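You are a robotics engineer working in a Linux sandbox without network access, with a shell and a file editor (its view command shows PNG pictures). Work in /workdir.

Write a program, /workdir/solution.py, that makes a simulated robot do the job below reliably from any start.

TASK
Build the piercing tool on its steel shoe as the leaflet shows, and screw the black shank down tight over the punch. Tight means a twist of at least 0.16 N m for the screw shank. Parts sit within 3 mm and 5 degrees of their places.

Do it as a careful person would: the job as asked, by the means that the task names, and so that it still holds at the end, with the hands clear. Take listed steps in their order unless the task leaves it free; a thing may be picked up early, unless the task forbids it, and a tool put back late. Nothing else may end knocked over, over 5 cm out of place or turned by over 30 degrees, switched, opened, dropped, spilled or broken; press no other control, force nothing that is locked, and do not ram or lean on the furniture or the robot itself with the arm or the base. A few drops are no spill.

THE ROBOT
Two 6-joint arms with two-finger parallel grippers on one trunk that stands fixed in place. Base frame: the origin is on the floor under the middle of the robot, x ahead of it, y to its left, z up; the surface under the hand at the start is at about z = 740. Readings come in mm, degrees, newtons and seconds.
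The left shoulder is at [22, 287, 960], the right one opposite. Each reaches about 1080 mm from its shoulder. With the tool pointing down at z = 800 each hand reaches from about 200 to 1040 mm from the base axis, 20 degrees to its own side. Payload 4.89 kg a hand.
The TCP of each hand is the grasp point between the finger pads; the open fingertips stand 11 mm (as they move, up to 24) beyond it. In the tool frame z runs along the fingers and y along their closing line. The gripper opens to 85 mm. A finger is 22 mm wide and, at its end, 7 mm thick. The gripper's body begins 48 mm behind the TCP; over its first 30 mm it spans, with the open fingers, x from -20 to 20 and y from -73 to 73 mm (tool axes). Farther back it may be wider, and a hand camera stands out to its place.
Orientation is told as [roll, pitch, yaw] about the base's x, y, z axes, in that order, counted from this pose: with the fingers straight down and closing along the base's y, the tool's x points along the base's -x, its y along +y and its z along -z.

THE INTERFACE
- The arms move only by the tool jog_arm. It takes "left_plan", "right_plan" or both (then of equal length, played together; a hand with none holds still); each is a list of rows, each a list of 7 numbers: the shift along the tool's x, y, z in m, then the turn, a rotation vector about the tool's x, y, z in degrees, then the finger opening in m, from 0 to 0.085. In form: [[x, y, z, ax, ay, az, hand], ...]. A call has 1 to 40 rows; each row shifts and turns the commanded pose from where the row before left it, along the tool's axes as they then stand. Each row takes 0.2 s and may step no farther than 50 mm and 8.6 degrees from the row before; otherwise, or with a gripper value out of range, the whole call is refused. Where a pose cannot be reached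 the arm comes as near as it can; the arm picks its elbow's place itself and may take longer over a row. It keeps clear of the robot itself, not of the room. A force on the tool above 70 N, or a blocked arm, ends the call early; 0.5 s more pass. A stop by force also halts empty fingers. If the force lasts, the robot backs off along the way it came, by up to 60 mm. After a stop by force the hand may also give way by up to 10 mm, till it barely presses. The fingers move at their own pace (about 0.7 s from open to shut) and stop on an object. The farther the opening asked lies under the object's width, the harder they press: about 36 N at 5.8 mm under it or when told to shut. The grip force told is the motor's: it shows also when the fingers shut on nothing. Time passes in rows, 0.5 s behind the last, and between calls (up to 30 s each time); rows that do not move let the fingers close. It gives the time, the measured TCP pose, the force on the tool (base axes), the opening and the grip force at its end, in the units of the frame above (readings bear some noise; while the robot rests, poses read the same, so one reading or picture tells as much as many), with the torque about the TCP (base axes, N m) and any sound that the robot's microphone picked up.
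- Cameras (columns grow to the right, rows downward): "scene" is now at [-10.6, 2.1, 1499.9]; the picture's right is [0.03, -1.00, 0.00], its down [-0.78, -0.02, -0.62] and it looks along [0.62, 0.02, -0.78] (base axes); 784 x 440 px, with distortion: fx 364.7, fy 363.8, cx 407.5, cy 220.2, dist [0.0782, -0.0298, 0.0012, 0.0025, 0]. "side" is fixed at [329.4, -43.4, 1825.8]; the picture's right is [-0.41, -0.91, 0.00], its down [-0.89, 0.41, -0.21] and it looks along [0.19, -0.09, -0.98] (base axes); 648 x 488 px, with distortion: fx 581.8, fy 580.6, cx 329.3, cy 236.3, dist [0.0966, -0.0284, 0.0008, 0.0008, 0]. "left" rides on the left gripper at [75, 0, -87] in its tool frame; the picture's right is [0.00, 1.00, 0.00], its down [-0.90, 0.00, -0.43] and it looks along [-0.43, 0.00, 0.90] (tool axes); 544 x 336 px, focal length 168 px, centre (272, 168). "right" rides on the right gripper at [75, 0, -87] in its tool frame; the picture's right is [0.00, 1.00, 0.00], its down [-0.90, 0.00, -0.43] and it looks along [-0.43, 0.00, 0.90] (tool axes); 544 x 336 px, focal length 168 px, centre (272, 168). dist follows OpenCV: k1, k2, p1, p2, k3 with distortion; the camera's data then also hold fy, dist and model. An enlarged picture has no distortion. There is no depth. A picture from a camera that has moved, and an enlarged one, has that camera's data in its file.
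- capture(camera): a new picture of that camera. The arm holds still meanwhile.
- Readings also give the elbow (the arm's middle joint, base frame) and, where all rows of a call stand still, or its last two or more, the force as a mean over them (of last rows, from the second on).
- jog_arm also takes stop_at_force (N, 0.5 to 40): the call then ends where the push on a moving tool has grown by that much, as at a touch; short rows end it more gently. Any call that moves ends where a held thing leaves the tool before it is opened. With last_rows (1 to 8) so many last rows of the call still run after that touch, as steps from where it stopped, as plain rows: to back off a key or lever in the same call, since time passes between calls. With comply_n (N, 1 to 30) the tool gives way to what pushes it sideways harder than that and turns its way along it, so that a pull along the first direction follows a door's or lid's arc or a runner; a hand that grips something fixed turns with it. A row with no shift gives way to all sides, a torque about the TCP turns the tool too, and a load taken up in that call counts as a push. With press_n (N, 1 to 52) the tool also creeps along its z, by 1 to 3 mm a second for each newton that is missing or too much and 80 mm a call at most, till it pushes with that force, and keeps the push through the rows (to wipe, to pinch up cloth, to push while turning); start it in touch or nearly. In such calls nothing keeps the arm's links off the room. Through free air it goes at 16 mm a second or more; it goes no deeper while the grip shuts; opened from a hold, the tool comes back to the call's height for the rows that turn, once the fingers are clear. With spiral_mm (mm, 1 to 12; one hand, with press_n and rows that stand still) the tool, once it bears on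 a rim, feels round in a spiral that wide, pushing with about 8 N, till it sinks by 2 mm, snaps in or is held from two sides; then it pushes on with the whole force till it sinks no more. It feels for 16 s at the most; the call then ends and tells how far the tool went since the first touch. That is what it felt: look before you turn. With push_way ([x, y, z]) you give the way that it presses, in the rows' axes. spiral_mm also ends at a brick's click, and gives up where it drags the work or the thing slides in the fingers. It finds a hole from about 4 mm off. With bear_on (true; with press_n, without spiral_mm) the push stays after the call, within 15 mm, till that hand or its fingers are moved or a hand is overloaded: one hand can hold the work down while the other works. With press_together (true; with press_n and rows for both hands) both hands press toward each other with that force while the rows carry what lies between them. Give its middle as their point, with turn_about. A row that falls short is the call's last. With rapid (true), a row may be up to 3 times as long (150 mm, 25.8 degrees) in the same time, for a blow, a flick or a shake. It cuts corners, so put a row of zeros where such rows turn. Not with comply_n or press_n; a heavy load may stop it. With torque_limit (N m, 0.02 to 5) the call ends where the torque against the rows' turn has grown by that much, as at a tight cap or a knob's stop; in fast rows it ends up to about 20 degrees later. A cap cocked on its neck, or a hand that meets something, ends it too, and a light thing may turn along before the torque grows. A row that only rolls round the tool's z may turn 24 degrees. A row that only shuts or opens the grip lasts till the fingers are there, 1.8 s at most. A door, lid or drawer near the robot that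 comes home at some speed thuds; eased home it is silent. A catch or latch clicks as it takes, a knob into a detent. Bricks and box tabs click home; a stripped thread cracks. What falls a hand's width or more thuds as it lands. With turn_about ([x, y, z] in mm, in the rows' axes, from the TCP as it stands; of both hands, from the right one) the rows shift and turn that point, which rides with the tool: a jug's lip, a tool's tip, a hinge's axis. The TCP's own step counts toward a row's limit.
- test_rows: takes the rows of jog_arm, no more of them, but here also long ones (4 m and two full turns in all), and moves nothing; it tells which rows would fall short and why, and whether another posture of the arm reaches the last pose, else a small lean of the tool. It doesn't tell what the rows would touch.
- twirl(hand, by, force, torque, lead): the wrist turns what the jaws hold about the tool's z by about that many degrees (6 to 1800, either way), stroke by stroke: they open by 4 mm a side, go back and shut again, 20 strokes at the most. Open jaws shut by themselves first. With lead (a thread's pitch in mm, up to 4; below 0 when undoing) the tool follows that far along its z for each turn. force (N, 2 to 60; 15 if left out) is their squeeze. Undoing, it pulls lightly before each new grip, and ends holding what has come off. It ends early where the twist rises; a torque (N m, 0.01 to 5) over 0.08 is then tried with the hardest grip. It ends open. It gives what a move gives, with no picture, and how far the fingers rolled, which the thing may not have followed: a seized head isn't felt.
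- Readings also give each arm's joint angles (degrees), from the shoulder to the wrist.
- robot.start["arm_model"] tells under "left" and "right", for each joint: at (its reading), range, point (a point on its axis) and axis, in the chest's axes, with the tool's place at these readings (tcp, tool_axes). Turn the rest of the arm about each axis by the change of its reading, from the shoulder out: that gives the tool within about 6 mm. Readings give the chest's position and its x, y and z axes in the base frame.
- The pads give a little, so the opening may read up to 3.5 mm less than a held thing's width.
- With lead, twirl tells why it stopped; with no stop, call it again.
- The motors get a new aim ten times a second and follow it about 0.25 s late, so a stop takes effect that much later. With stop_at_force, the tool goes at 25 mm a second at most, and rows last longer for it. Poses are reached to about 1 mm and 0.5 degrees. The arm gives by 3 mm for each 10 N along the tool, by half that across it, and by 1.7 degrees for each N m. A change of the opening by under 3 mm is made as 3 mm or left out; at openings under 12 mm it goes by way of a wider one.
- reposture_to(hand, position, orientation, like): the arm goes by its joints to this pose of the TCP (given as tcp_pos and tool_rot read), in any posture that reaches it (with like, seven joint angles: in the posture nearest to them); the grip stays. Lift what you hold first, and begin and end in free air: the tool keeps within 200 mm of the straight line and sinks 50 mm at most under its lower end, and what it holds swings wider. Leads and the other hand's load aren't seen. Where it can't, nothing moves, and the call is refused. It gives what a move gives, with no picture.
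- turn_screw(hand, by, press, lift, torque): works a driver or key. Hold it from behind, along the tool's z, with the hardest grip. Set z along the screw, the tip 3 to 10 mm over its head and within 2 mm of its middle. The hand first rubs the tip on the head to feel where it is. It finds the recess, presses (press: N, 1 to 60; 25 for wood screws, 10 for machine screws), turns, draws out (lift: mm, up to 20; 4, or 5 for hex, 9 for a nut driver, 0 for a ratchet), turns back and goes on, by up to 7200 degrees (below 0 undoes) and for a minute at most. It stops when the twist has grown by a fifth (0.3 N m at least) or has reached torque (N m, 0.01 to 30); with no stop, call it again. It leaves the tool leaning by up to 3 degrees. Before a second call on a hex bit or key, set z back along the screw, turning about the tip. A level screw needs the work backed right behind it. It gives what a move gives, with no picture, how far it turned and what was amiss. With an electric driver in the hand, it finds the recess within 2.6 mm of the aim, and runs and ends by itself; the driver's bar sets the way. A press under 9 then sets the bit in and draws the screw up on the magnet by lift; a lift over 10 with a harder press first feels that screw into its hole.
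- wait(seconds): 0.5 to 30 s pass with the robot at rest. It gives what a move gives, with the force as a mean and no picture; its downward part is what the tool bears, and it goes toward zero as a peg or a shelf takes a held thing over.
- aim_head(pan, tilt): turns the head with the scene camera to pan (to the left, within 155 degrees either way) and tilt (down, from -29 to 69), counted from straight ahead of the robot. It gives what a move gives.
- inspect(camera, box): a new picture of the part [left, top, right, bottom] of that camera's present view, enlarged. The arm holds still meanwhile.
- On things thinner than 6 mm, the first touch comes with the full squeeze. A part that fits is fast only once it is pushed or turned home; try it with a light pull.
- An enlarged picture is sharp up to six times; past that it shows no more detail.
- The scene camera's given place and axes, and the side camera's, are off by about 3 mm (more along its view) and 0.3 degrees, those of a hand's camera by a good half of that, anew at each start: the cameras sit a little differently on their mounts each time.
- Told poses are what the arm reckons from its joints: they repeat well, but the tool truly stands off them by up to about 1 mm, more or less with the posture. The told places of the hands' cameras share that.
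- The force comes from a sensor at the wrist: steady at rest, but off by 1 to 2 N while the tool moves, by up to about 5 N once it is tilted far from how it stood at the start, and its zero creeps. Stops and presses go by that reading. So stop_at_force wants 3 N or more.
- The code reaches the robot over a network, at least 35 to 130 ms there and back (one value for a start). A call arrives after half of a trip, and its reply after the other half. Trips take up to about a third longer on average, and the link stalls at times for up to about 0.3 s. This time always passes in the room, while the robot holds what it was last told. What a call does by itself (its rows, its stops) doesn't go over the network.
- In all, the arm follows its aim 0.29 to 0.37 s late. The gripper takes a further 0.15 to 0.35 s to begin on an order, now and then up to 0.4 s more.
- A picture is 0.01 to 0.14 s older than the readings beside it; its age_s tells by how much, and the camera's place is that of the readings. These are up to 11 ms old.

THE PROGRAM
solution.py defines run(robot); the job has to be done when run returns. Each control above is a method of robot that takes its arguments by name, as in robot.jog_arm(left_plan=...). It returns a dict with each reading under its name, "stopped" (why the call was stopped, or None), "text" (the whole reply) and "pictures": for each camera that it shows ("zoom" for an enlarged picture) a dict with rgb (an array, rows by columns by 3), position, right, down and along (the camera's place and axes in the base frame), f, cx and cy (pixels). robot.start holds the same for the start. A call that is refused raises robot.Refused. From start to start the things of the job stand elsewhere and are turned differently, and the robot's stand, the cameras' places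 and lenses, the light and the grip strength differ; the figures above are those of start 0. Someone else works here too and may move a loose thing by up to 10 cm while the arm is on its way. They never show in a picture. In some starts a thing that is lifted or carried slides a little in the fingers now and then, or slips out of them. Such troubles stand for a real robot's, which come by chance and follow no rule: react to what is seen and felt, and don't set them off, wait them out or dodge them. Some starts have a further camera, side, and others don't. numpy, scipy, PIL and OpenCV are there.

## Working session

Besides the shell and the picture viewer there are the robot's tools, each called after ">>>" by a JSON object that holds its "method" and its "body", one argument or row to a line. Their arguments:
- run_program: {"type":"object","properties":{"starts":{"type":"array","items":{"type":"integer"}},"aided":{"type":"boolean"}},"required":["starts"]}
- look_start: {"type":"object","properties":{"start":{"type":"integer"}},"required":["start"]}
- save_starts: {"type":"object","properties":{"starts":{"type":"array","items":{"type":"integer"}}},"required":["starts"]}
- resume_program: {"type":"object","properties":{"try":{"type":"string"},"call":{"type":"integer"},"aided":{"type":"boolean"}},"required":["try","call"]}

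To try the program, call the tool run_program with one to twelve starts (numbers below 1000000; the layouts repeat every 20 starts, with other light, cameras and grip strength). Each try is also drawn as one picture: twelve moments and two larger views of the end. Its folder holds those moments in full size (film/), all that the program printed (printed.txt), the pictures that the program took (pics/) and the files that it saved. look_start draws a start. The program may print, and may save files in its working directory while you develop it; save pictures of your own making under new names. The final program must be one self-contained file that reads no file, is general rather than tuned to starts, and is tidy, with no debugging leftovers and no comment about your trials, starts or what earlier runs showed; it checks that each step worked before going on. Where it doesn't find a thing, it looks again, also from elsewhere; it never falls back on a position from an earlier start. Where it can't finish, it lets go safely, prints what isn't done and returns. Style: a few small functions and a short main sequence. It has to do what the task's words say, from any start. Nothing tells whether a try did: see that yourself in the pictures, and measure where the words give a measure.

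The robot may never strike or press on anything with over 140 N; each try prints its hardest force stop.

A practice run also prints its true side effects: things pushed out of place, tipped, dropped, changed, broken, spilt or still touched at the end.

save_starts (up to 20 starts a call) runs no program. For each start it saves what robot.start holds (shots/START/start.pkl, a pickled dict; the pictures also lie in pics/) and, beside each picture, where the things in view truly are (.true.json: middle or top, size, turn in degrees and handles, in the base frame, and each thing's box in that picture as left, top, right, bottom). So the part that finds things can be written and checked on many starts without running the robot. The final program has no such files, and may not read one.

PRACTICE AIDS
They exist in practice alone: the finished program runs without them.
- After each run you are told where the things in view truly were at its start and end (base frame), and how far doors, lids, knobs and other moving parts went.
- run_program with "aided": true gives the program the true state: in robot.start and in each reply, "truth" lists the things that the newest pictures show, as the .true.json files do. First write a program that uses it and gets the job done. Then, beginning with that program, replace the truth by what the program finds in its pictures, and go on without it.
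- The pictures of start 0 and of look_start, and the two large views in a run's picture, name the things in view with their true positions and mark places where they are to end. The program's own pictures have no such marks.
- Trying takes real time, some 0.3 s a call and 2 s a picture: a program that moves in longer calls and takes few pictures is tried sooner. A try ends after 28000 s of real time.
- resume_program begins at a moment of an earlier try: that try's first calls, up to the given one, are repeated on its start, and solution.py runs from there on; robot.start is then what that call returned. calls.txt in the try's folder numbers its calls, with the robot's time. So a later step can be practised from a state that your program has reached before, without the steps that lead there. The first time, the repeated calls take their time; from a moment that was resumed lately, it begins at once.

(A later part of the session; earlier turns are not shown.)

View /tmp/m.png

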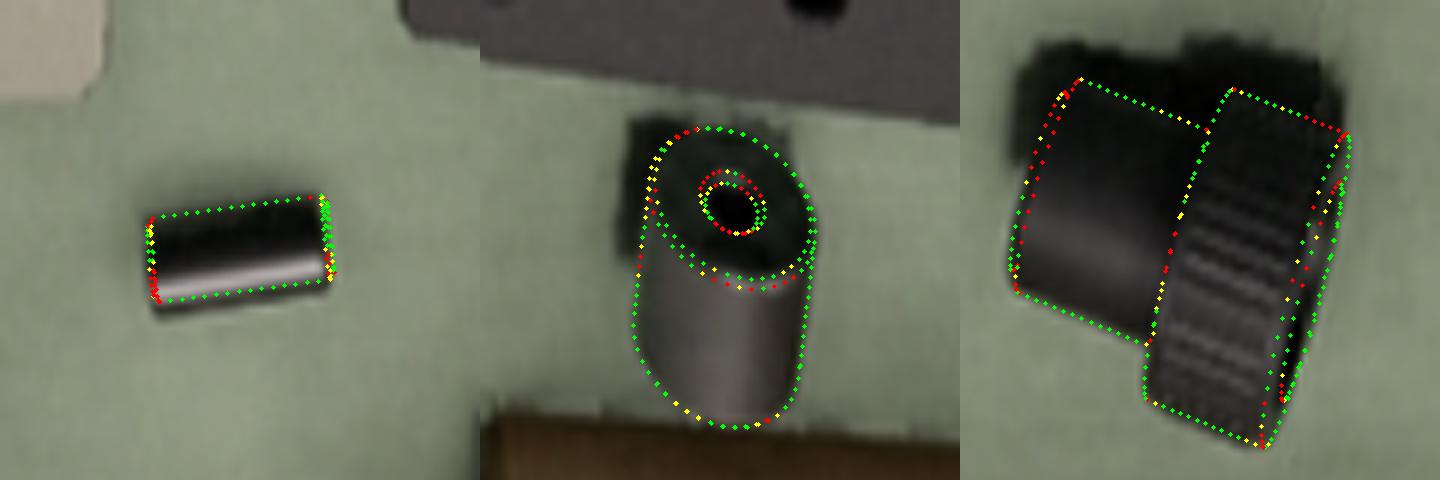

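```bash
cd /workdir && ls -la . src dev && wc -l src/*.py && cat src/a_shapes.py
```

```text
.:
total 56
drwxr-xr-x  8 agent agent  4096 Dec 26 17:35 .
drwxr-xr-x 22 root  root   4096 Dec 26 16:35 ..
drwxr-xr-x  2 agent agent  4096 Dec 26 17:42 dev
-rwxr-xr-x  1 agent agent   273 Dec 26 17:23 lg.sh
-rw-r--r--  1 agent agent   486 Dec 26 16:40 mont.py
drwxr-xr-x  2 agent agent  4096 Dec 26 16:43 pics
drwxr-xr-x 21 agent agent  4096 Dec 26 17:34 runs
drwxr-xr-x 22 agent agent  4096 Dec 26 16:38 shots
-rw-r--r--  1 agent agent 11380 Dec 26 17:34 solution.py
drwxr-xr-x  2 agent agent  4096 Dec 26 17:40 src
drwxr-xr-x  3 agent agent  4096 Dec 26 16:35 start0
-rw-r--r--  1 agent agent   557 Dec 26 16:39 tab.py

dev:
total 11900
drwxr-xr-x 2 agent agent     4096 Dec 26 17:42 .
drwxr-xr-x 8 agent agent     4096 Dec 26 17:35 ..
-rw-r--r-- 1 agent agent     2342 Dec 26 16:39 base0.py
-rw-r--r-- 1 agent agent      176 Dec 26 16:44 cal_left.npy
-rw-r--r-- 1 agent agent      176 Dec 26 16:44 cal_right.npy
-rw-r--r-- 1 agent agent 12075613 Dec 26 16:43 calib0.pkl
-rw-r--r-- 1 agent agent     2080 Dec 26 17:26 col1.py
-rw-r--r-- 1 agent agent     9484 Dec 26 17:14 core.py
-rw-r--r-- 1 agent agent      897 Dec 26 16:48 dbg.py
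-rw-r--r-- 1 agent agent     2952 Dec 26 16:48 exp1.py
-rw-r--r-- 1 agent agent     2731 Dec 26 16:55 exp2.py
-rw-r--r-- 1 agent agent     1202 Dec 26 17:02 exp3.py
-rw-r--r-- 1 agent agent    11138 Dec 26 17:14 exp4.py
-rw-r--r-- 1 agent agent      999 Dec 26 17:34 exp5.py
-rw-r--r-- 1 agent agent     2718 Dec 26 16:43 geo1.py
-rw-r--r-- 1 agent agent     1203 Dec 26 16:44 geo2.py
-rw-r--r-- 1 agent agent     1416 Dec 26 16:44 geo3.py
-rw-r--r-- 1 agent agent     1614 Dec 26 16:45 geo4.py
-rw-r--r-- 1 agent agent     1241 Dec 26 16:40 util.py
-rw-r--r-- 1 agent agent      645 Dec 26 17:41 vlib.py
-rw-r--r-- 1 agent agent     1668 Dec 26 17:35 vt1.py
-rw-r--r-- 1 agent agent     1317 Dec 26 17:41 vt2.py
-rw-r--r-- 1 agent agent      887 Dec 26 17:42 vt3.py

src:
total 52
drwxr-xr-x 2 agent agent 4096 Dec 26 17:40 .
drwxr-xr-x 8 agent agent 4096 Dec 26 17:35 ..
-rw-r--r-- 1 agent agent 6879 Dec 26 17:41 a_shapes.py
-rw-r--r-- 1 agent agent 6428 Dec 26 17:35 b_vision.py
-rw-r--r-- 1 agent agent 3960 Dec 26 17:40 c_arm.py
-rw-r--r-- 1 agent agent 5612 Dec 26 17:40 d_cell.py
-rw-r--r-- 1 agent agent 8942 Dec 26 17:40 e_work.py
-rw-r--r-- 1 agent agent  760 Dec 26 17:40 f_find.py
  160 src/a_shapes.py
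  129 src/b_vision.py
   85 src/c_arm.py
  116 src/d_cell.py
  236 src/e_work.py
   19 src/f_find.py
  745 total
"""Builds the piercing tool on its steel shoe and screws the shank down tight.

Lengths are in mm, angles in degrees, poses are 4 x 4 matrices in the base frame.
A hand's frame has z up along the fingers, y along their closing line and the camera at -x.
"""
import itertools

import cv2
import numpy as np
from numpy.lib.stride_tricks import sliding_window_view
from numpy.linalg import inv, norm
from scipy.ndimage import map_coordinates, maximum_filter
from scipy.optimize import minimize
from scipy.spatial.transform import Rotation

TABLE = 740.0


# ---------------------------------------------------------------- poses

def pose(x=0.0, y=0.0, z=0.0, yaw=0.0, pitch=0.0, roll=0.0):
    T = np.eye(4)
    T[:3, :3] = Rotation.from_euler("ZYX", [yaw, pitch, roll], degrees=True).as_matrix()
    T[:3, 3] = x, y, z
    return T


def numbers(T):
    return np.r_[T[:3, 3], Rotation.from_matrix(T[:3, :3]).as_euler("ZYX", degrees=True)]


def carry(T, points):
    return points @ T[:3, :3].T + T[:3, 3]


def raised(T, height):
    return pose(z=height) @ T


def tilt(T):
    return np.degrees(np.arccos(np.clip(T[2, 2], -1, 1)))


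def bearing(vector):
    return np.degrees(np.arctan2(vector[1], vector[0]))


# ---------------------------------------------------------------- parts

def ring(r, z, x=0.0, y=0.0):
    """An edge is a row of points, each followed by its tangent."""
    a = np.linspace(0, 2 * np.pi, int(16 + 2 * r), endpoint=False)
    return np.c_[x + r * np.cos(a), y + r * np.sin(a), z + 0 * a, -np.sin(a), np.cos(a), 0 * a]


def line(a, b):
    way = np.subtract(b, a)
    points = np.linspace(a, b, int(12 + norm(way) / 6))[1:-1]
    return np.c_[points, np.tile(way / norm(way), (len(points), 1))]


def bore(r, z, x=0.0, y=0.0):
    return np.r_[ring(r + 1, z, x, y), ring(r, z - np.sign(z - 1), x, y)]


def outline(x, y, z):
    corners = [(x, y, z), (-x, y, z), (-x, -y, z), (x, -y, z)]
    return np.vstack([line(corners[i - 1], corners[i]) for i in range(4)])


class Shape:
    """A thing as it stands upright, with its foot at the origin.

    stack: its cylinders (radius, from, to); marks: its other edges; tint: the range of
    log(red / blue); tilts: the ways it can rest; width, depth: where it is gripped from
    above; hold: the height on its axis at which it is gripped when it lies.
    """

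    def __init__(self, height, marks, stack=(), tint=(-.3, .4), tilts=(0,), width=0, depth=0, hold=0):
        self.height, self.marks, self.stack, self.tint = height, np.vstack(marks), stack, tint
        self.tilts, self.width, self.depth, self.hold = tilts, width, depth, hold
        hoops = [ring(r, z) for r, a, b in stack for z in np.linspace(a, b, int(b - a) // 8 + 2)]
        self.hull = np.vstack([self.marks, *hoops])[:, :3]
        self.mid, self.outline = np.array([0, 0, height / 2]), marks[0]

    def rest(self, yaw, pitch):
        """Its pose on the plane z = 0, with its middle over the origin."""
        T = pose(yaw=yaw, pitch=pitch) @ pose(*-self.mid)
        return raised(T, -carry(T, np.r_[self.hull, [[0, 0, 0]]])[:, 2].min())

    def edges(self, eye):
        """The edges and outlines that show from an eye in its own frame."""
        if not self.stack:
            foot = self.outline * (1, 1, 0, 1, 1, 1)
            return np.r_[self.marks, foot[np.cross(eye - foot[:, :3], foot[:, 3:])[:, 2] > 20]]
        edges = [self.marks]
        for r, z0, z1 in self.stack:
            edges += [ring(r, z0), ring(r, z1)]
            if norm(eye[:2]) > r:
                for a in np.radians(bearing(eye)) + np.arccos(r / norm(eye[:2])) * np.array([-1, 1]):
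                    edges.append(line(*[(r * np.cos(a), r * np.sin(a), z) for z in (z0, z1)]))
        edges = np.vstack(edges)
        sight = eye - edges[:, :3]
        rays = edges[:, :3] + np.geomspace(1, 50, 12)[:, None, None] * sight / norm(sight, axis=1)[:, None]
        radius, z = np.hypot(rays[..., 0], rays[..., 1]), rays[..., 2]
        hidden = np.any([(radius < r - .1) & (z > z0) & (z < z1) for r, z0, z1 in self.stack], axis=(0, 1))
        return edges[~hidden]


BLUE, GOLD = (-3, -.35), (.35, 3)
SHAPES = {
    "shoe": Shape(25, [outline(49.5, 87.5, 25), bore(13.85, 25), bore(8.25, 25, 0, 55), bore(8.25, 25, 0, -55),
                       bore(5.25, 25, 31, -26)]),
    "block": Shape(30, [outline(90.5, 27.5, 30), ring(9.3, 30, -63), ring(9.3, 30, -21), ring(5.3, 30, 21),
                        ring(6.3, 30, 63)], tint=(.2, 1.2)),
    "leaflet": Shape(0, [line((0, -210, 0), (0, 210, 0)), line((0, -210, 0), (30, -210, 60)),
                         line((0, 210, 0), (30, 210, 60))], tint=(-3, 3)),
    "pin": Shape(30, [ring(4.2, 0), ring(4.2, 30)], [(5, .8, 29.2)], tilts=(0, 90), width=10, depth=11, hold=15),
    "button": Shape(24, [ring(12.7, 0), ring(12.7, 24), bore(4.25, 0), bore(4.25, 24)], [(13.5, .8, 23.2)],
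                    tilts=(0, 90), width=27, depth=11, hold=15),
    "pillar": Shape(113, [ring(6.5, 0), ring(6.5, 113)], [(8, 1.5, 111.5)], tint=(-.3, .6),
                    tilts=(0, 90), width=16, depth=26, hold=53),
    "stripper": Shape(12, [outline(69.5, 18.5, 12), bore(8.4, 12, 55), bore(8.4, 12, -55), bore(4.5, 12)],
                      width=38, depth=9.5),
    "spring": Shape(32, [ring(8.5, 0), ring(8.5, 32)], [(15, 0, 32)], tint=BLUE,
                    tilts=(0, 90), width=30, depth=18, hold=17),
    "plate": Shape(14, [outline(73.5, 21.5, 14), bore(11.25, 14, 55), bore(11.25, 14, -55), ring(12.5, 21),
                        ring(11.5, 22), bore(4.25, 22)], width=44, depth=11.5),
    "bush": Shape(23, [ring(10.2, 0), ring(14.2, 23), bore(8.3, 0), bore(8.3, 23)], [(11, .8, 13), (15, 13, 22.2)],
                  tint=GOLD, tilts=(0, 73, 90, 180), width=30, depth=9, hold=17),
    "punch": Shape(74, [ring(6.2, 74)], [(4, .5, 62), (7, 62, 73.2)], tint=GOLD,
                   tilts=(0, 87.2), width=14, depth=11, hold=63),
    "shank": Shape(48, [ring(10.5, 48), ring(12.5, 0)], [(18, 1, 21), (12.5, 22, 46)],
                   tilts=(102.1, 0, 90, 180), width=36, depth=40, hold=16),
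}


class Thing:
    """A shape at a pose; below the height rim it is hidden in a hole."""

    def __init__(self, kind, T, rim=0.0):
        self.kind, self.shape, self.T, self.rim = kind, SHAPES[kind], T, rim
        self.mid = carry(T, self.shape.mid)

    def at(self, T):
        return Thing(self.kind, T, self.rim)

    def hull(self):
        return carry(self.T, self.shape.hull)

    def edges(self, view):
        edges = self.shape.edges(carry(inv(self.T), view.eye))
        return edges[carry(self.T, edges[:, :3])[:, 2] > self.rim]

    def covers(self, point):
        """Whether a point lies over or under it."""
        hull = self.hull()[:, :2].astype(np.float32)
        return cv2.pointPolygonTest(cv2.convexHull(hull), (float(point[0]), float(point[1])), False) > 0
```

```bash
cd /workdir && cat src/b_vision.py
```

```text
# ---------------------------------------------------------------- vision

def edge_strength(tensor, du, dv):
    """How much more the picture changes across the direction (du, dv) than along it."""
    a, b, c = tensor
    across = np.maximum(a * dv * dv - 2 * b * du * dv + c * du * du, 0)
    along = np.maximum(a + c - across, 0)
    return np.log((np.sqrt(across) + .02) / (np.sqrt(along) + .02))


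class View:
    """A picture and its pinhole camera; fix corrects the camera's told pose."""

    def __init__(self, picture, fix=np.eye(4)):
        self.rgb, self.f = picture["rgb"], picture["f"]
        self.centre = np.array([picture["cx"], picture["cy"]]) - .5
        self.told, self.tensors = np.eye(4), {}
        self.told[:3] = np.transpose([picture[key] for key in ("right", "down", "along", "position")])
        self.correct(fix)

    def correct(self, fix):
        T = self.told @ fix
        self.axes, self.eye = T[:3, :3], T[:3, 3]

    def pixels(self, points):
        local = (points - self.eye) @ self.axes
        return local[..., :2] / local[..., 2:] * self.f + self.centre

    def project(self, edges, T):
        """Pixels and directions of edges, for one pose or for many."""
        turn, shift = np.swapaxes(T[..., :3, :3], -1, -2), T[..., None, :3, 3]
        uv = self.pixels(edges[:, :3] @ turn + shift)
        way = self.pixels((edges[:, :3] + .1 * edges[:, 3:]) @ turn + shift) - uv
        return np.moveaxis(uv, -1, 0), np.moveaxis(way / norm(way, axis=-1, keepdims=True), -1, 0)

    def tensor(self, blur):
        if blur not in self.tensors:
            image = cv2.GaussianBlur(np.log(self.rgb.astype(np.float32) + 20), (0, 0), blur)
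            gu, gv = (cv2.Sobel(image, -1, *order) * blur / 8 for order in ((1, 0), (0, 1)))
            self.tensors[blur] = [(gu * gu).mean(2), (gu * gv).mean(2), (gv * gv).mean(2)]
        return self.tensors[blur]

    def score(self, edges, T, blur=1.0):
        """About 0 where the picture does not show these edges, and 1 to 2 where it does."""
        (u, v), way = self.project(edges, T)
        tensor = [map_coordinates(layer, [v, u], order=1) for layer in self.tensor(blur)]
        return edge_strength(tensor, *way).mean(-1)

    def has_tint(self, thing):
        u, v = self.pixels(.7 * carry(thing.T, thing.edges(self)[:, :3]) + .3 * thing.mid).T
        red, blue = (map_coordinates(self.rgb[..., i], [v, u], order=0) + 5.0 for i in (0, 2))
        return thing.shape.tint[0] < np.median(np.log(red / blue)) < thing.shape.tint[1]


def fit(view, thing, span, pivot=None, stiff=0.0):
    """Moves a thing onto its edges in the picture; gives it with its score.

    span: how far it may go in x, y, z, yaw, pitch and roll of the pivot's frame.
    """
    pivot = pose(*thing.mid) if pivot is None else pivot
    free = np.flatnonzero(span)
    span, rest = np.take(span, free), inv(pivot) @ thing.T

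    def moved(offsets):
        full = np.zeros((len(offsets), 6))
        full[:, free] = offsets
        D = np.tile(np.eye(4), (len(full), 1, 1))
        D[:, :3, :3], D[:, :3, 3] = Rotation.from_euler("ZYX", full[:, 3:], degrees=True).as_matrix(), full[:, :3]
        return pivot @ D @ rest

    def costs(offsets, edges, blur):
        return stiff * np.log1p(offsets ** 2).sum(1) - view.score(edges, moved(offsets), blur)

    def cost_and_slope(q, edges, blur):
        c = costs(q + np.r_[[0 * q], np.eye(len(q)) * .02, np.eye(len(q)) * -.02], edges, blur)
        return c[0], (c[1:len(q) + 1] - c[len(q) + 1:]) / .04

    coarse = round(max(1., .6 * view.f / norm(thing.mid - view.eye)), 1)
    grid = np.array(list(itertools.product(*[np.arange(-(s // 1.5), s // 1.5 + 1) * 1.5 for s in span])))
    q = grid[np.argmin(costs(grid, thing.edges(view), coarse))]
    for blur in (coarse, max(1., coarse / 2), 1.):
        edges = thing.at(moved([q])[0]).edges(view)
        q = minimize(cost_and_slope, q, (edges, blur), "L-BFGS-B", True, bounds=np.c_[-span - 1, span + 1],
                     options={"maxiter": 25}).x
    return thing.at(moved([q])[0]), view.score(edges, moved([q])[0])


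class Map(View):
    """Pictures from one place, redrawn as one that looks straight down, 1 mm a pixel on the table."""

    CELL = 80

    def __init__(self, views, low, high):
        eye, corner = views[0].eye, np.subtract(low, 250)
        x, y = np.mgrid[corner[0]:high[0] + 300, corner[1]:high[1] + 250]
        rgb = np.full((*x.shape, 3), 128, np.uint8)
        for view in views:
            uv = view.pixels(np.dstack([x, y, np.full(x.shape, TABLE)])).astype(np.float32)
            cv2.remap(view.rgb, uv, None, cv2.INTER_LINEAR, rgb, cv2.BORDER_TRANSPARENT)
        cy, cx = eye[:2] - corner + .5
        super().__init__(dict(rgb=rgb, f=eye[2] - TABLE, cx=cx, cy=cy, position=eye,
                              right=(0, 1, 0), down=(1, 0, 0), along=(0, 0, -1)))
        ways = np.arange(12) * np.pi / 12
        layers = np.array([edge_strength(self.tensor(1.6), np.cos(a), np.sin(a)) for a in ways], np.float32)
        self.reach = 46 * min(1, self.f / 700)
        self.windows = sliding_window_view(layers, (2 * int(self.reach) + 1,) * 2, axis=(1, 2))[..., ::2, ::2]

    def matches(self, thing):
        """The thing's scores as it is shifted over the table, 2 pixels a step."""
        edges = thing.edges(self)
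        (u, v), (du, dv) = self.project(edges[::len(edges) // 60 + 1], thing.T)
        way = np.rint(np.arctan2(dv, du) * 12 / np.pi).astype(int) % 12
        corner = np.clip(np.rint([v, u]).T - int(self.reach), 0, np.subtract(self.windows.shape[1:3], 1))
        return self.windows[(way, *corner.T.astype(int))].mean(0)

    def search(self, kind, rests, spots):
        """Likely poses of a kind of thing in cells round the spots, the likeliest first."""
        found = []
        for spot in spots:
            things = [Thing(kind, pose(*spot) @ rest) for rest in rests]
            scores = np.array([self.matches(thing) for thing in things])
            best = scores.max(0)
            for i, j in np.argwhere((best == maximum_filter(best, 9)) & (best > .4)):
                thing = things[scores[:, i, j].argmax()]
                shift = (2 * np.array([i, j]) - int(self.reach)) * (self.eye[2] - thing.mid[2]) / self.f
                found.append((best[i, j], thing.at(pose(*shift) @ thing.T)))
        return [thing for _, thing in sorted(found, key=lambda pair: -pair[0])]
```

```bash
cd /workdir && cat src/c_arm.py src/d_cell.py
```

```text
# ---------------------------------------------------------------- arms

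class Trouble(Exception):
    """Something did not work, but may when it is tried again."""


def look(robot, camera, points, fix=np.eye(4)):
    """An enlarged picture of the place where these points are."""
    whole = View(robot.capture(camera=camera)["pictures"][camera])
    uv = whole.pixels(np.asarray(points, float))
    size = np.array(whole.rgb.shape[1::-1])
    box = np.r_[np.clip(uv.min(0) - 4, 0, size - 20), np.clip(uv.max(0) + 4, 20, size)]
    return View(robot.inspect(camera=camera, box=box.astype(int).tolist())["pictures"]["zoom"], fix)


def fingertips(gap):
    """How far the fingertips stand beyond the TCP at this opening."""
    return np.sqrt(57.5 ** 2 - (gap / 2 - 5.5) ** 2) - 33


def clearance(hand, gap, points):
    """The room between points and a hand that comes down along its fingers."""
    x, y, z = carry(inv(hand), points).T
    g, tip = gap / 2, -fingertips(gap)
    boxes = [(-11, 11, g, g + 7.5, tip - 1), (-11, 11, g, g + 15, tip + 8), (-20, 20, g, g + 31, tip + 35),
             (-45, 45, 0, 73, 45), (-100, -44, 0, 30, 50)]
    return min(np.hypot(x - x.clip(x0, x1), abs(y) - abs(y).clip(y0, y1))[z > z0].min(initial=99)
               for x0, x1, y0, y1, z0 in boxes)


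class Arm:
    FLIP = np.array([-1, 1, -1])  # from the hand's frame to the tool's
    UNDERSIDE = np.array([(0, y, -25) for y in (-35, 0, 35)]
                         + [(x, y, 45) for x in (-85, -40, 0, 30) for y in (-55, 0, 55)])

    def __init__(self, robot, side):
        self.robot, self.side, self.sign = robot, side, 1 if side == "left" else -1
        self.base = np.add(robot.start["chest position"], robot.start["arm_model"][side]["point"][0])[:2]
        self.door, self.home = pose(500, 450 * self.sign, 1060), pose(450, 850 * self.sign, 1080, 30 * self.sign)
        self.gap, self.fix, self.shoe = 60, np.eye(4), None
        self.read(robot.start)

    def read(self, reply):
        self.T = pose(*reply[self.side + "_tcp_pos"], *reply[self.side + "_tool_rot"][::-1])
        self.width = reply[self.side + "_grip_width"]
        return reply.get("stopped")

    def rows(self, goals, step, turn):
        rows, T = [], self.T
        for goal in goals:
            a, b = numbers(T), numbers(goal)
            count = int(max(norm((b - a)[:3]) / step, norm((b - a)[3:]) / turn)) + 1
            for between in np.linspace(a, b, count + 1)[1:]:
                D, T = inv(T) @ pose(*between), pose(*between)
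                rotation = Rotation.from_matrix(D[:3, :3]).as_rotvec(degrees=True)
                rows.append(np.r_[D[:3, 3] * self.FLIP / 1000, rotation * self.FLIP, self.gap / 1000].tolist())
        return rows

    def jog(self, rows, **options):
        """Plays rows and then one that stands still; tells whether they ran to their end."""
        rows = rows + [[0] * 6 + [self.gap / 1000]]
        return not any(self.read(self.robot.jog_arm(**{self.side + "_plan": rows[i:i + 40]}, **options))
                       for i in range(0, len(rows), 40))

    def move(self, *goals, step=45, **options):
        return self.jog(self.rows(goals, step, 7), **options)

    def fingers(self, gap):
        self.gap = gap
        self.jog([])

    def reaches(self, hand):
        rows = self.rows([raised(hand, 40), hand], 2000, 60)
        return "every row is in reach" in self.robot.test_rows(**{self.side + "_plan": rows})["text"]

    def feel(self):
        """Presses down lightly and feels round in a spiral until the held part sinks."""
        self.jog(self.rows([self.T] * 4, 1, 1), press_n=10, spiral_mm=4, push_way=(-self.T[2, :3] * self.FLIP).tolist())

    def look_at(self, thing, margin=12):
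        corners = itertools.product((-margin, margin), (-margin, margin), (0,))
        hull = thing.hull()
        return look(self.robot, self.side, np.vstack([hull[hull[:, 2] > thing.rim] + c for c in corners]), self.fix)


# ---------------------------------------------------------------- grasps

LEAN = 62  # the hand's pitch when it stands a part up


class Grasp:
    """A hand pose on a part, the width it closes on, and the hand's pitch for setting the part down."""

    def __init__(self, part, point, yaw, lean=0, beyond=0, width=None, later=None):
        self.part, self.width = part, width or part.shape.width
        self.hand = pose(*carry(part.T, np.array(point)), yaw, lean) @ pose(z=fingertips(self.width) - beyond)
        self.held = inv(self.hand) @ part.T
        self.later = lean if later is None else later


def grasps(part, floor):
    """Groups of ways to grip a part that rests at the height floor, the better groups first."""
    shape, around = part.shape, range(-165, 180, 15)
    top = (0, 0, shape.height - shape.depth)
    if not shape.stack:
        yield [Grasp(part, top, bearing(part.T[:, 0]) + turn) for turn in (0, 180)]
    elif tilt(part.T) < 30:
        yield [Grasp(part, top, yaw) for yaw in around]
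        yield [Grasp(part, top, yaw, -15) for yaw in around]
    elif tilt(part.T) > 150:
        r, _, length = shape.stack[0]
        yield [Grasp(part, (0, 0, length / 3), yaw, LEAN - 90, length / 4, 2 * r, LEAN) for yaw in around]
    else:
        yield from lying_grasps(part, floor)


def lying_grasps(part, floor):
    """Leaning, so that it can be stood up; else from straight above, across it or by its ends."""
    shape, heading = part.shape, bearing(part.T[:, 2])

    def grasp(part, along, yaw, lean=0, side=0, **more):
        over = carry(part.T, np.array([0, side, along]))[2] - floor - 1.5 - 11 * abs(np.sin(np.radians(lean)))
        return Grasp(part, (0, side, along), yaw, lean, min(10, over / np.cos(np.radians(lean))), **more)

    ways = [part, part.at(part.T @ pose(z=shape.height, pitch=180))][:2 if len(shape.stack) == 1 else 1]
    yield [grasp(way, shape.hold, bearing(-way.T[:, 2]), LEAN - tilt(way.T), later=LEAN) for way in ways]
    _, z0, z1 = max(shape.stack)
    for places in ([shape.hold], np.arange(z0 - 3, z1 + 4, 6)):
        yield [grasp(part, along, heading + turn) for along in places for turn in (0, 180)]
    if shape.height < 70:
        yield [grasp(part, shape.height / 2, heading + turn, side=side, width=shape.height)
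               for turn in (-90, 90) for side in (0, -8, 8)]


# ---------------------------------------------------------------- the bench

class Bench:
    """What stands where, and the two arms, of which one works while the other is parked."""

    def __init__(self, robot):
        self.robot, self.arms, self.arm = robot, [Arm(robot, "left"), Arm(robot, "right")], None
        self.fixed, self.loose, self.grasp = [], [], None
        self.offset = np.zeros(3)

    def points(self, but=None):
        return np.vstack([thing.hull() for thing in self.fixed + self.loose if thing is not but])

    def floor(self, point, but=None):
        """The height of the table there, or of a flat thing that lies on it."""
        flat = [t for t in self.fixed + self.loose if t.shape.height and not t.shape.stack and t is not but]
        return max([TABLE] + [t.T[2, 3] + t.shape.height for t in flat if t.covers(point)])

    def use(self, arm):
        """Parks the working arm and brings in another, or none."""
        if self.arm not in (arm, None):
            self.arm.move(raised(self.arm.T, max(20, 920 - self.arm.T[2, 3])), self.arm.door, self.arm.home)
        if arm not in (self.arm, None):
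            arm.move(arm.door)
        self.arm = arm

    def travel(self, goal, but=None):
        """Takes the hand, with what it holds, over whatever is in the way."""
        arm, heights = self.arm, np.full((200, 300), TABLE)
        body = arm.UNDERSIDE
        if self.grasp:
            body = np.r_[body, carry(self.grasp.held, self.grasp.part.shape.hull)]

        def cells(points):
            return tuple((points[:, :2] / 10 + (50, 150)).astype(int).T)

        def lowest(T):
            points = carry(T, body)
            return T[2, 3] + (heights[cells(points)] - points[:, 2]).max() + 25

        points = self.points(but)
        np.maximum.at(heights, cells(points), points[:, 2])
        heights = maximum_filter(heights, 7)
        step = 28 if self.grasp else 45
        a, b = numbers(arm.T), numbers(goal)
        way = np.linspace(a, b, int(max(norm((b - a)[:2]) / step, norm((b - a)[3:]) / 7)) + 2)
        z = np.array([lowest(pose(*stop)) for stop in way]).clip(min(a[2], b[2]) if self.grasp else way[:, 2])
        z[0], z[-1] = max(z[0], a[2]), max(z[-1], b[2])
        way[:, 2] = np.minimum(np.maximum.accumulate(z), np.maximum.accumulate(z[::-1])[::-1])
        if not arm.move(*[pose(*stop) for stop in way], goal, step=step + 1):
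            raise Trouble("the arm was stopped on its way")
        if norm((arm.T - goal)[:3, 3]) > 3:
            arm.move(goal, step=10)

    def choose(self, options, hand_of, gap, but=None, least=3):
        """The option that leaves the hand the most room and the wrist at ease, if one is in reach."""
        arm, points, rated = self.arm, self.points(but), []
        for option in options:
            hand = hand_of(option)
            out = hand[:2, 3] - arm.base
            yaw, room = numbers(hand)[3], clearance(hand, gap(option), points)
            if room >= least and abs(yaw) < 166:
                rated.append((min(room, 10) - abs(yaw - bearing(out) * (norm(out) > 850)) / 1000, option))
        rated.sort(key=lambda pair: -pair[0])
        return next((option for _, option in rated if arm.reaches(hand_of(option))), None)
```

```bash
cd /workdir && cat src/f_find.py src/e_work.py
```

```text
# ---------------------------------------------------------------- finding things

def scene(bench):
    """A map of the bench from the head's camera, with both arms out of the way."""
    bench.use(None)
    tiles = [list(itertools.product(x, y, (TABLE, TABLE + 60))) for x in ((250, 620), (600, 960))
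             for y in ((-600, 20), (-20, 600))]
    chart = Map([look(bench.robot, "scene", tile) for tile in tiles], (250, -600), (960, 600))
    chart.eye += bench.offset
    return chart


def rests(kind, tilts):
    shape = SHAPES[kind]
    count = int(np.ptp(shape.hull, axis=0).max() / 2) + 6
    return [shape.rest(yaw, pitch) for pitch in tilts
            for yaw in ([0] if shape.stack and pitch % 180 == 0 else np.arange(count) * 360 / count)]


# ---------------------------------------------------------------- handling

def calibrate(bench, shoe):
    """Finds the shoe, and how the hand's camera truly sits, from three views of the shoe."""
    arm, views = bench.arm, []
    for place in ((0, 0, 130, 0), (0, -25, 80, -80), (0, 25, 80, 80)):
        bench.travel(shoe.T @ pose(*place))
        views.append(arm.look_at(shoe))
        if len(views) == 1:
            shoe, _ = fit(views[0], shoe, (12, 12, 0, 3, 0, 0))

    def unpack(q):
        return pose(*q[:3], *q[3:6] / 3), shoe.T @ pose(q[6], q[7], 0, q[8])

    def cost(q, blur):
        fix, T = unpack(q)
        for view in views:
            view.correct(fix)
        return .002 * q[:3] @ q[:3] + .02 * q[3:6] @ q[3:6] - sum(v.score(shoe.shape.marks, T, blur) for v in views)

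    q = np.zeros(9)
    for blur in (6., 3., 1.5, 1.):
        q = minimize(cost, q, (blur,), "L-BFGS-B", options={"eps": .01, "maxiter": 40}).x
    if cost(q, 1.) > -2.5:
        raise Trouble("the shoe is not where it was seen")
    arm.fix, arm.shoe = unpack(q)


def plan_grasp(bench, part):
    floor = bench.floor(part.mid, but=part)
    for least, spare in ((3, 14), (1, 7), (0, 7)):
        for group in grasps(part, floor):
            grasp = bench.choose(group, lambda g: g.hand, lambda g: g.width + spare, part, least)
            if grasp:
                bench.arm.gap = min(85, grasp.width + spare)
                return grasp
    raise Trouble(f"the {part.kind} is out of reach")


def pick(bench, part):
    """Looks at a part closely, grips it and lifts it."""
    arm = bench.arm
    bench.loose.remove(part)
    turn = 10 if 30 < tilt(part.T) < 150 else 0 if part.shape.stack else 4
    for _ in range(3):
        grasp = plan_grasp(bench, part)
        back = carry(inv(grasp.hand), part.hull())[:, 2].max() + 50
        bench.travel(grasp.hand @ pose(z=back))
        view = arm.look_at(part, 14)
        seen, score = fit(view, grasp.part, (9, 9, 0, turn, 0, 0))
        if score < .7 or not view.has_tint(seen):
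            raise Trouble(f"the {part.kind} is not where it was seen")
        hand, part = seen.T @ inv(grasp.held), seen
        if norm((hand - grasp.hand)[:3, 3]) < 4:
            break
    arm.move(hand @ pose(z=back - 22))
    if not arm.move(hand, step=4, stop_at_force=6):
        raise Trouble(f"the fingers met something beside the {part.kind}")
    arm.fingers(0)
    x, _, z, _, pitch, _ = numbers(inv(arm.T) @ hand)
    grasp.held, bench.grasp = pose(x, 0, z, 0, pitch) @ grasp.held, grasp
    check_grip(bench)
    arm.move(raised(arm.T, 30), step=10)
    check_grip(bench)


def check_grip(bench):
    if abs(bench.arm.width - bench.grasp.width) > 3.5:
        raise Trouble(f"the {bench.grasp.part.kind} is not in the fingers")


def bring(bench, goal, height):
    """Carries the held part to that height over its goal, allowing for how it has slid in the fingers."""
    arm, grasp = bench.arm, bench.grasp
    bench.travel(raised(goal, height + 20) @ inv(grasp.held))
    check_grip(bench)
    part = Thing(grasp.part.kind, arm.T @ grasp.held)
    seen, score = fit(arm.look_at(part), part, (0, 0, 7.5, 0, 6, 0), arm.T @ pose(z=-18), stiff=.03)
    grasp.held = inv(arm.T) @ seen.T
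    arm.move(raised(goal, height) @ inv(grasp.held), step=10)
    for _ in range(3):
        miss = (goal - arm.T @ grasp.held)[:2, 3]
        if norm(miss) > .6:
            arm.move(pose(*miss * .8) @ arm.T)
    check_grip(bench)


def lower(bench, goal, force):
    """Lowers the held part until it bears on something; gives its height over the goal."""
    def height():
        return (bench.arm.T @ bench.grasp.held - goal)[2, 3]

    if height() > -2:
        bench.arm.move(raised(bench.arm.T, -height() - 3), step=2, stop_at_force=force)
    check_grip(bench)
    return height()


def release(bench, back):
    arm, bench.grasp = bench.arm, None
    arm.fingers(min(85, max(arm.width + 12, arm.gap)))
    arm.move(arm.T @ pose(z=back), step=12)


def set_down(bench):
    """Puts the held part on a free place of the table; a leaning grasp turns it towards upright."""
    arm, grasp = bench.arm, bench.grasp
    turned = pose(yaw=90 * arm.sign, pitch=grasp.later) @ grasp.held
    turned = pose(*-carry(turned, grasp.part.shape.mid)) @ turned
    turned = raised(turned, TABLE - carry(turned, grasp.part.shape.hull)[:, 2].min())
    points = bench.points()[:, :2]
    spots = sorted(itertools.product(range(380, 600, 30), np.arange(-90, 330, 30) * arm.sign),
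                   key=lambda spot: norm(spot - arm.T[:2, 3]) / 100 - min(120, norm(points - spot, axis=1).min()))
    goals = (pose(*spot) @ turned for spot in spots)
    goal = next((g for g in goals if bench.choose([g], lambda g: g @ inv(grasp.held), lambda g: 60, least=10) is not None), None)
    if goal is None:
        raise Trouble("there is no free place on the table")
    bring(bench, goal, 8)
    lower(bench, goal, 4)
    release(bench, 50)
    bench.loose.append(Thing(grasp.part.kind, goal))


def plan_seat(bench, seat, entry):
    """The turn of the held part in its seat that suits the hand, or None if it cannot go there as it is held."""
    grasp = bench.grasp
    if tilt(grasp.held) > 20:
        return None
    goals = [seat @ pose(yaw=yaw) for yaw in (range(0, 360, 15) if grasp.part.shape.stack else (0, 180))]
    goals = [goal for goal in goals if bench.arm.reaches(raised(goal, entry) @ inv(grasp.held))]
    return bench.choose(goals, lambda goal: goal @ inv(grasp.held), lambda goal: grasp.width + 12, least=0)


def insert(bench, goal, entry):
    """Lowers the held part into its seat, feeling for the way in where it catches."""
    arm = bench.arm
    bring(bench, goal, entry + 5)
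    for _ in range(3):
        if lower(bench, goal, 6) < 5.5 or lower(bench, goal, 8) < 5.5:
            return
        arm.feel()
    if lower(bench, goal, 8) > 5.5:
        arm.move(raised(arm.T, (goal - arm.T @ bench.grasp.held)[2, 3] + entry + 10), step=8)
        raise Trouble(f"the {bench.grasp.part.kind} does not go in")


def tighten(bench):
    for _ in range(4):
        stopped = bench.arm.read(bench.robot.twirl(hand=bench.arm.side, by=1400, force=15, torque=.25, lead=2))
        if stopped:
            return "rose to the torque" in stopped
    return False


def is_seated(bench, part):
    """Looks whether a part is in its seat; if it is stuck above it, it counts as loose there."""
    view = bench.arm.look_at(part)
    seen, score = fit(view, part, (1.5, 1.5, 12, 0, 0, 0), stiff=.03)
    return score > .6 and abs(seen.mid[2] - part.mid[2]) < 4


# ---------------------------------------------------------------- the job

# kind, its foot's place on the shoe, the height at which it begins to enter, and of the hole's rim
STEPS = [
    ("pin", pose(31, -26, 11), 25, 25),
    ("button", pose(0, 0, 15), 25, 25),
    ("pillar", pose(0, -55, 5), 25, 25),
    ("pillar", pose(0, 55, 5), 25, 25),
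    ("stripper", pose(0, 0, 39, 90), 118, 0),
    ("spring", pose(0, -55, 51), 118, 0),
    ("spring", pose(0, 55, 51), 118, 0),
    ("plate", pose(0, 0, 83, 90), 118, 0),
    ("bush", pose(0, -55, 84), 118, 97),
    ("bush", pose(0, 55, 84), 118, 97),
    ("punch", pose(0, 0, 43), 105, 104),
    ("shank", pose(0, 0, 103.4), 117, 0),
]


def attempt(bench, kind, place, entry, rim):
    """Takes a part to its seat, or one move nearer to that; tells whether it is seated."""
    part, seat = find(bench, kind), bench.fixed[0].T @ place
    bench.use(min(bench.arms, key=lambda arm: max(norm(part.mid[:2] - arm.base), norm(seat[:2, 3] - arm.base))
                  - 60 * (arm is bench.arm)))
    pick(bench, part)
    entry -= place[2, 3]
    goal = plan_seat(bench, bench.arm.shoe @ place, entry)
    if goal is None:
        set_down(bench)
        return False
    insert(bench, goal, entry)
    if kind == "shank":
        tighten(bench)
        goal = raised(goal, -6.4)
    release(bench, part.shape.depth + 18)
    part = Thing(kind, goal, TABLE + rim)
    if not is_seated(bench, part):
        raise Trouble(f"the {kind} is not in its seat")
    bench.fixed.append(part)
    return True


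def recover(bench):
    """Puts down what the hand still holds and draws the hand back."""
    arm = bench.arm
    if bench.grasp and arm.width > 4:
        try:
            return set_down(bench)
        except Trouble as trouble:
            print(trouble)
    bench.grasp = None
    if arm:
        arm.move(arm.T @ pose(z=20), step=10)
        arm.fingers(60)


def build(bench, step):
    for _ in range(10):
        try:
            if attempt(bench, *step):
                return True
        except Trouble as trouble:
            print(trouble)
            recover(bench)
    return False


def run(robot):
    bench = Bench(robot)
    begin(bench)
    for step in STEPS:
        if not build(bench, step):
            print("not done:", step[0])
            break
    bench.use(None)
```

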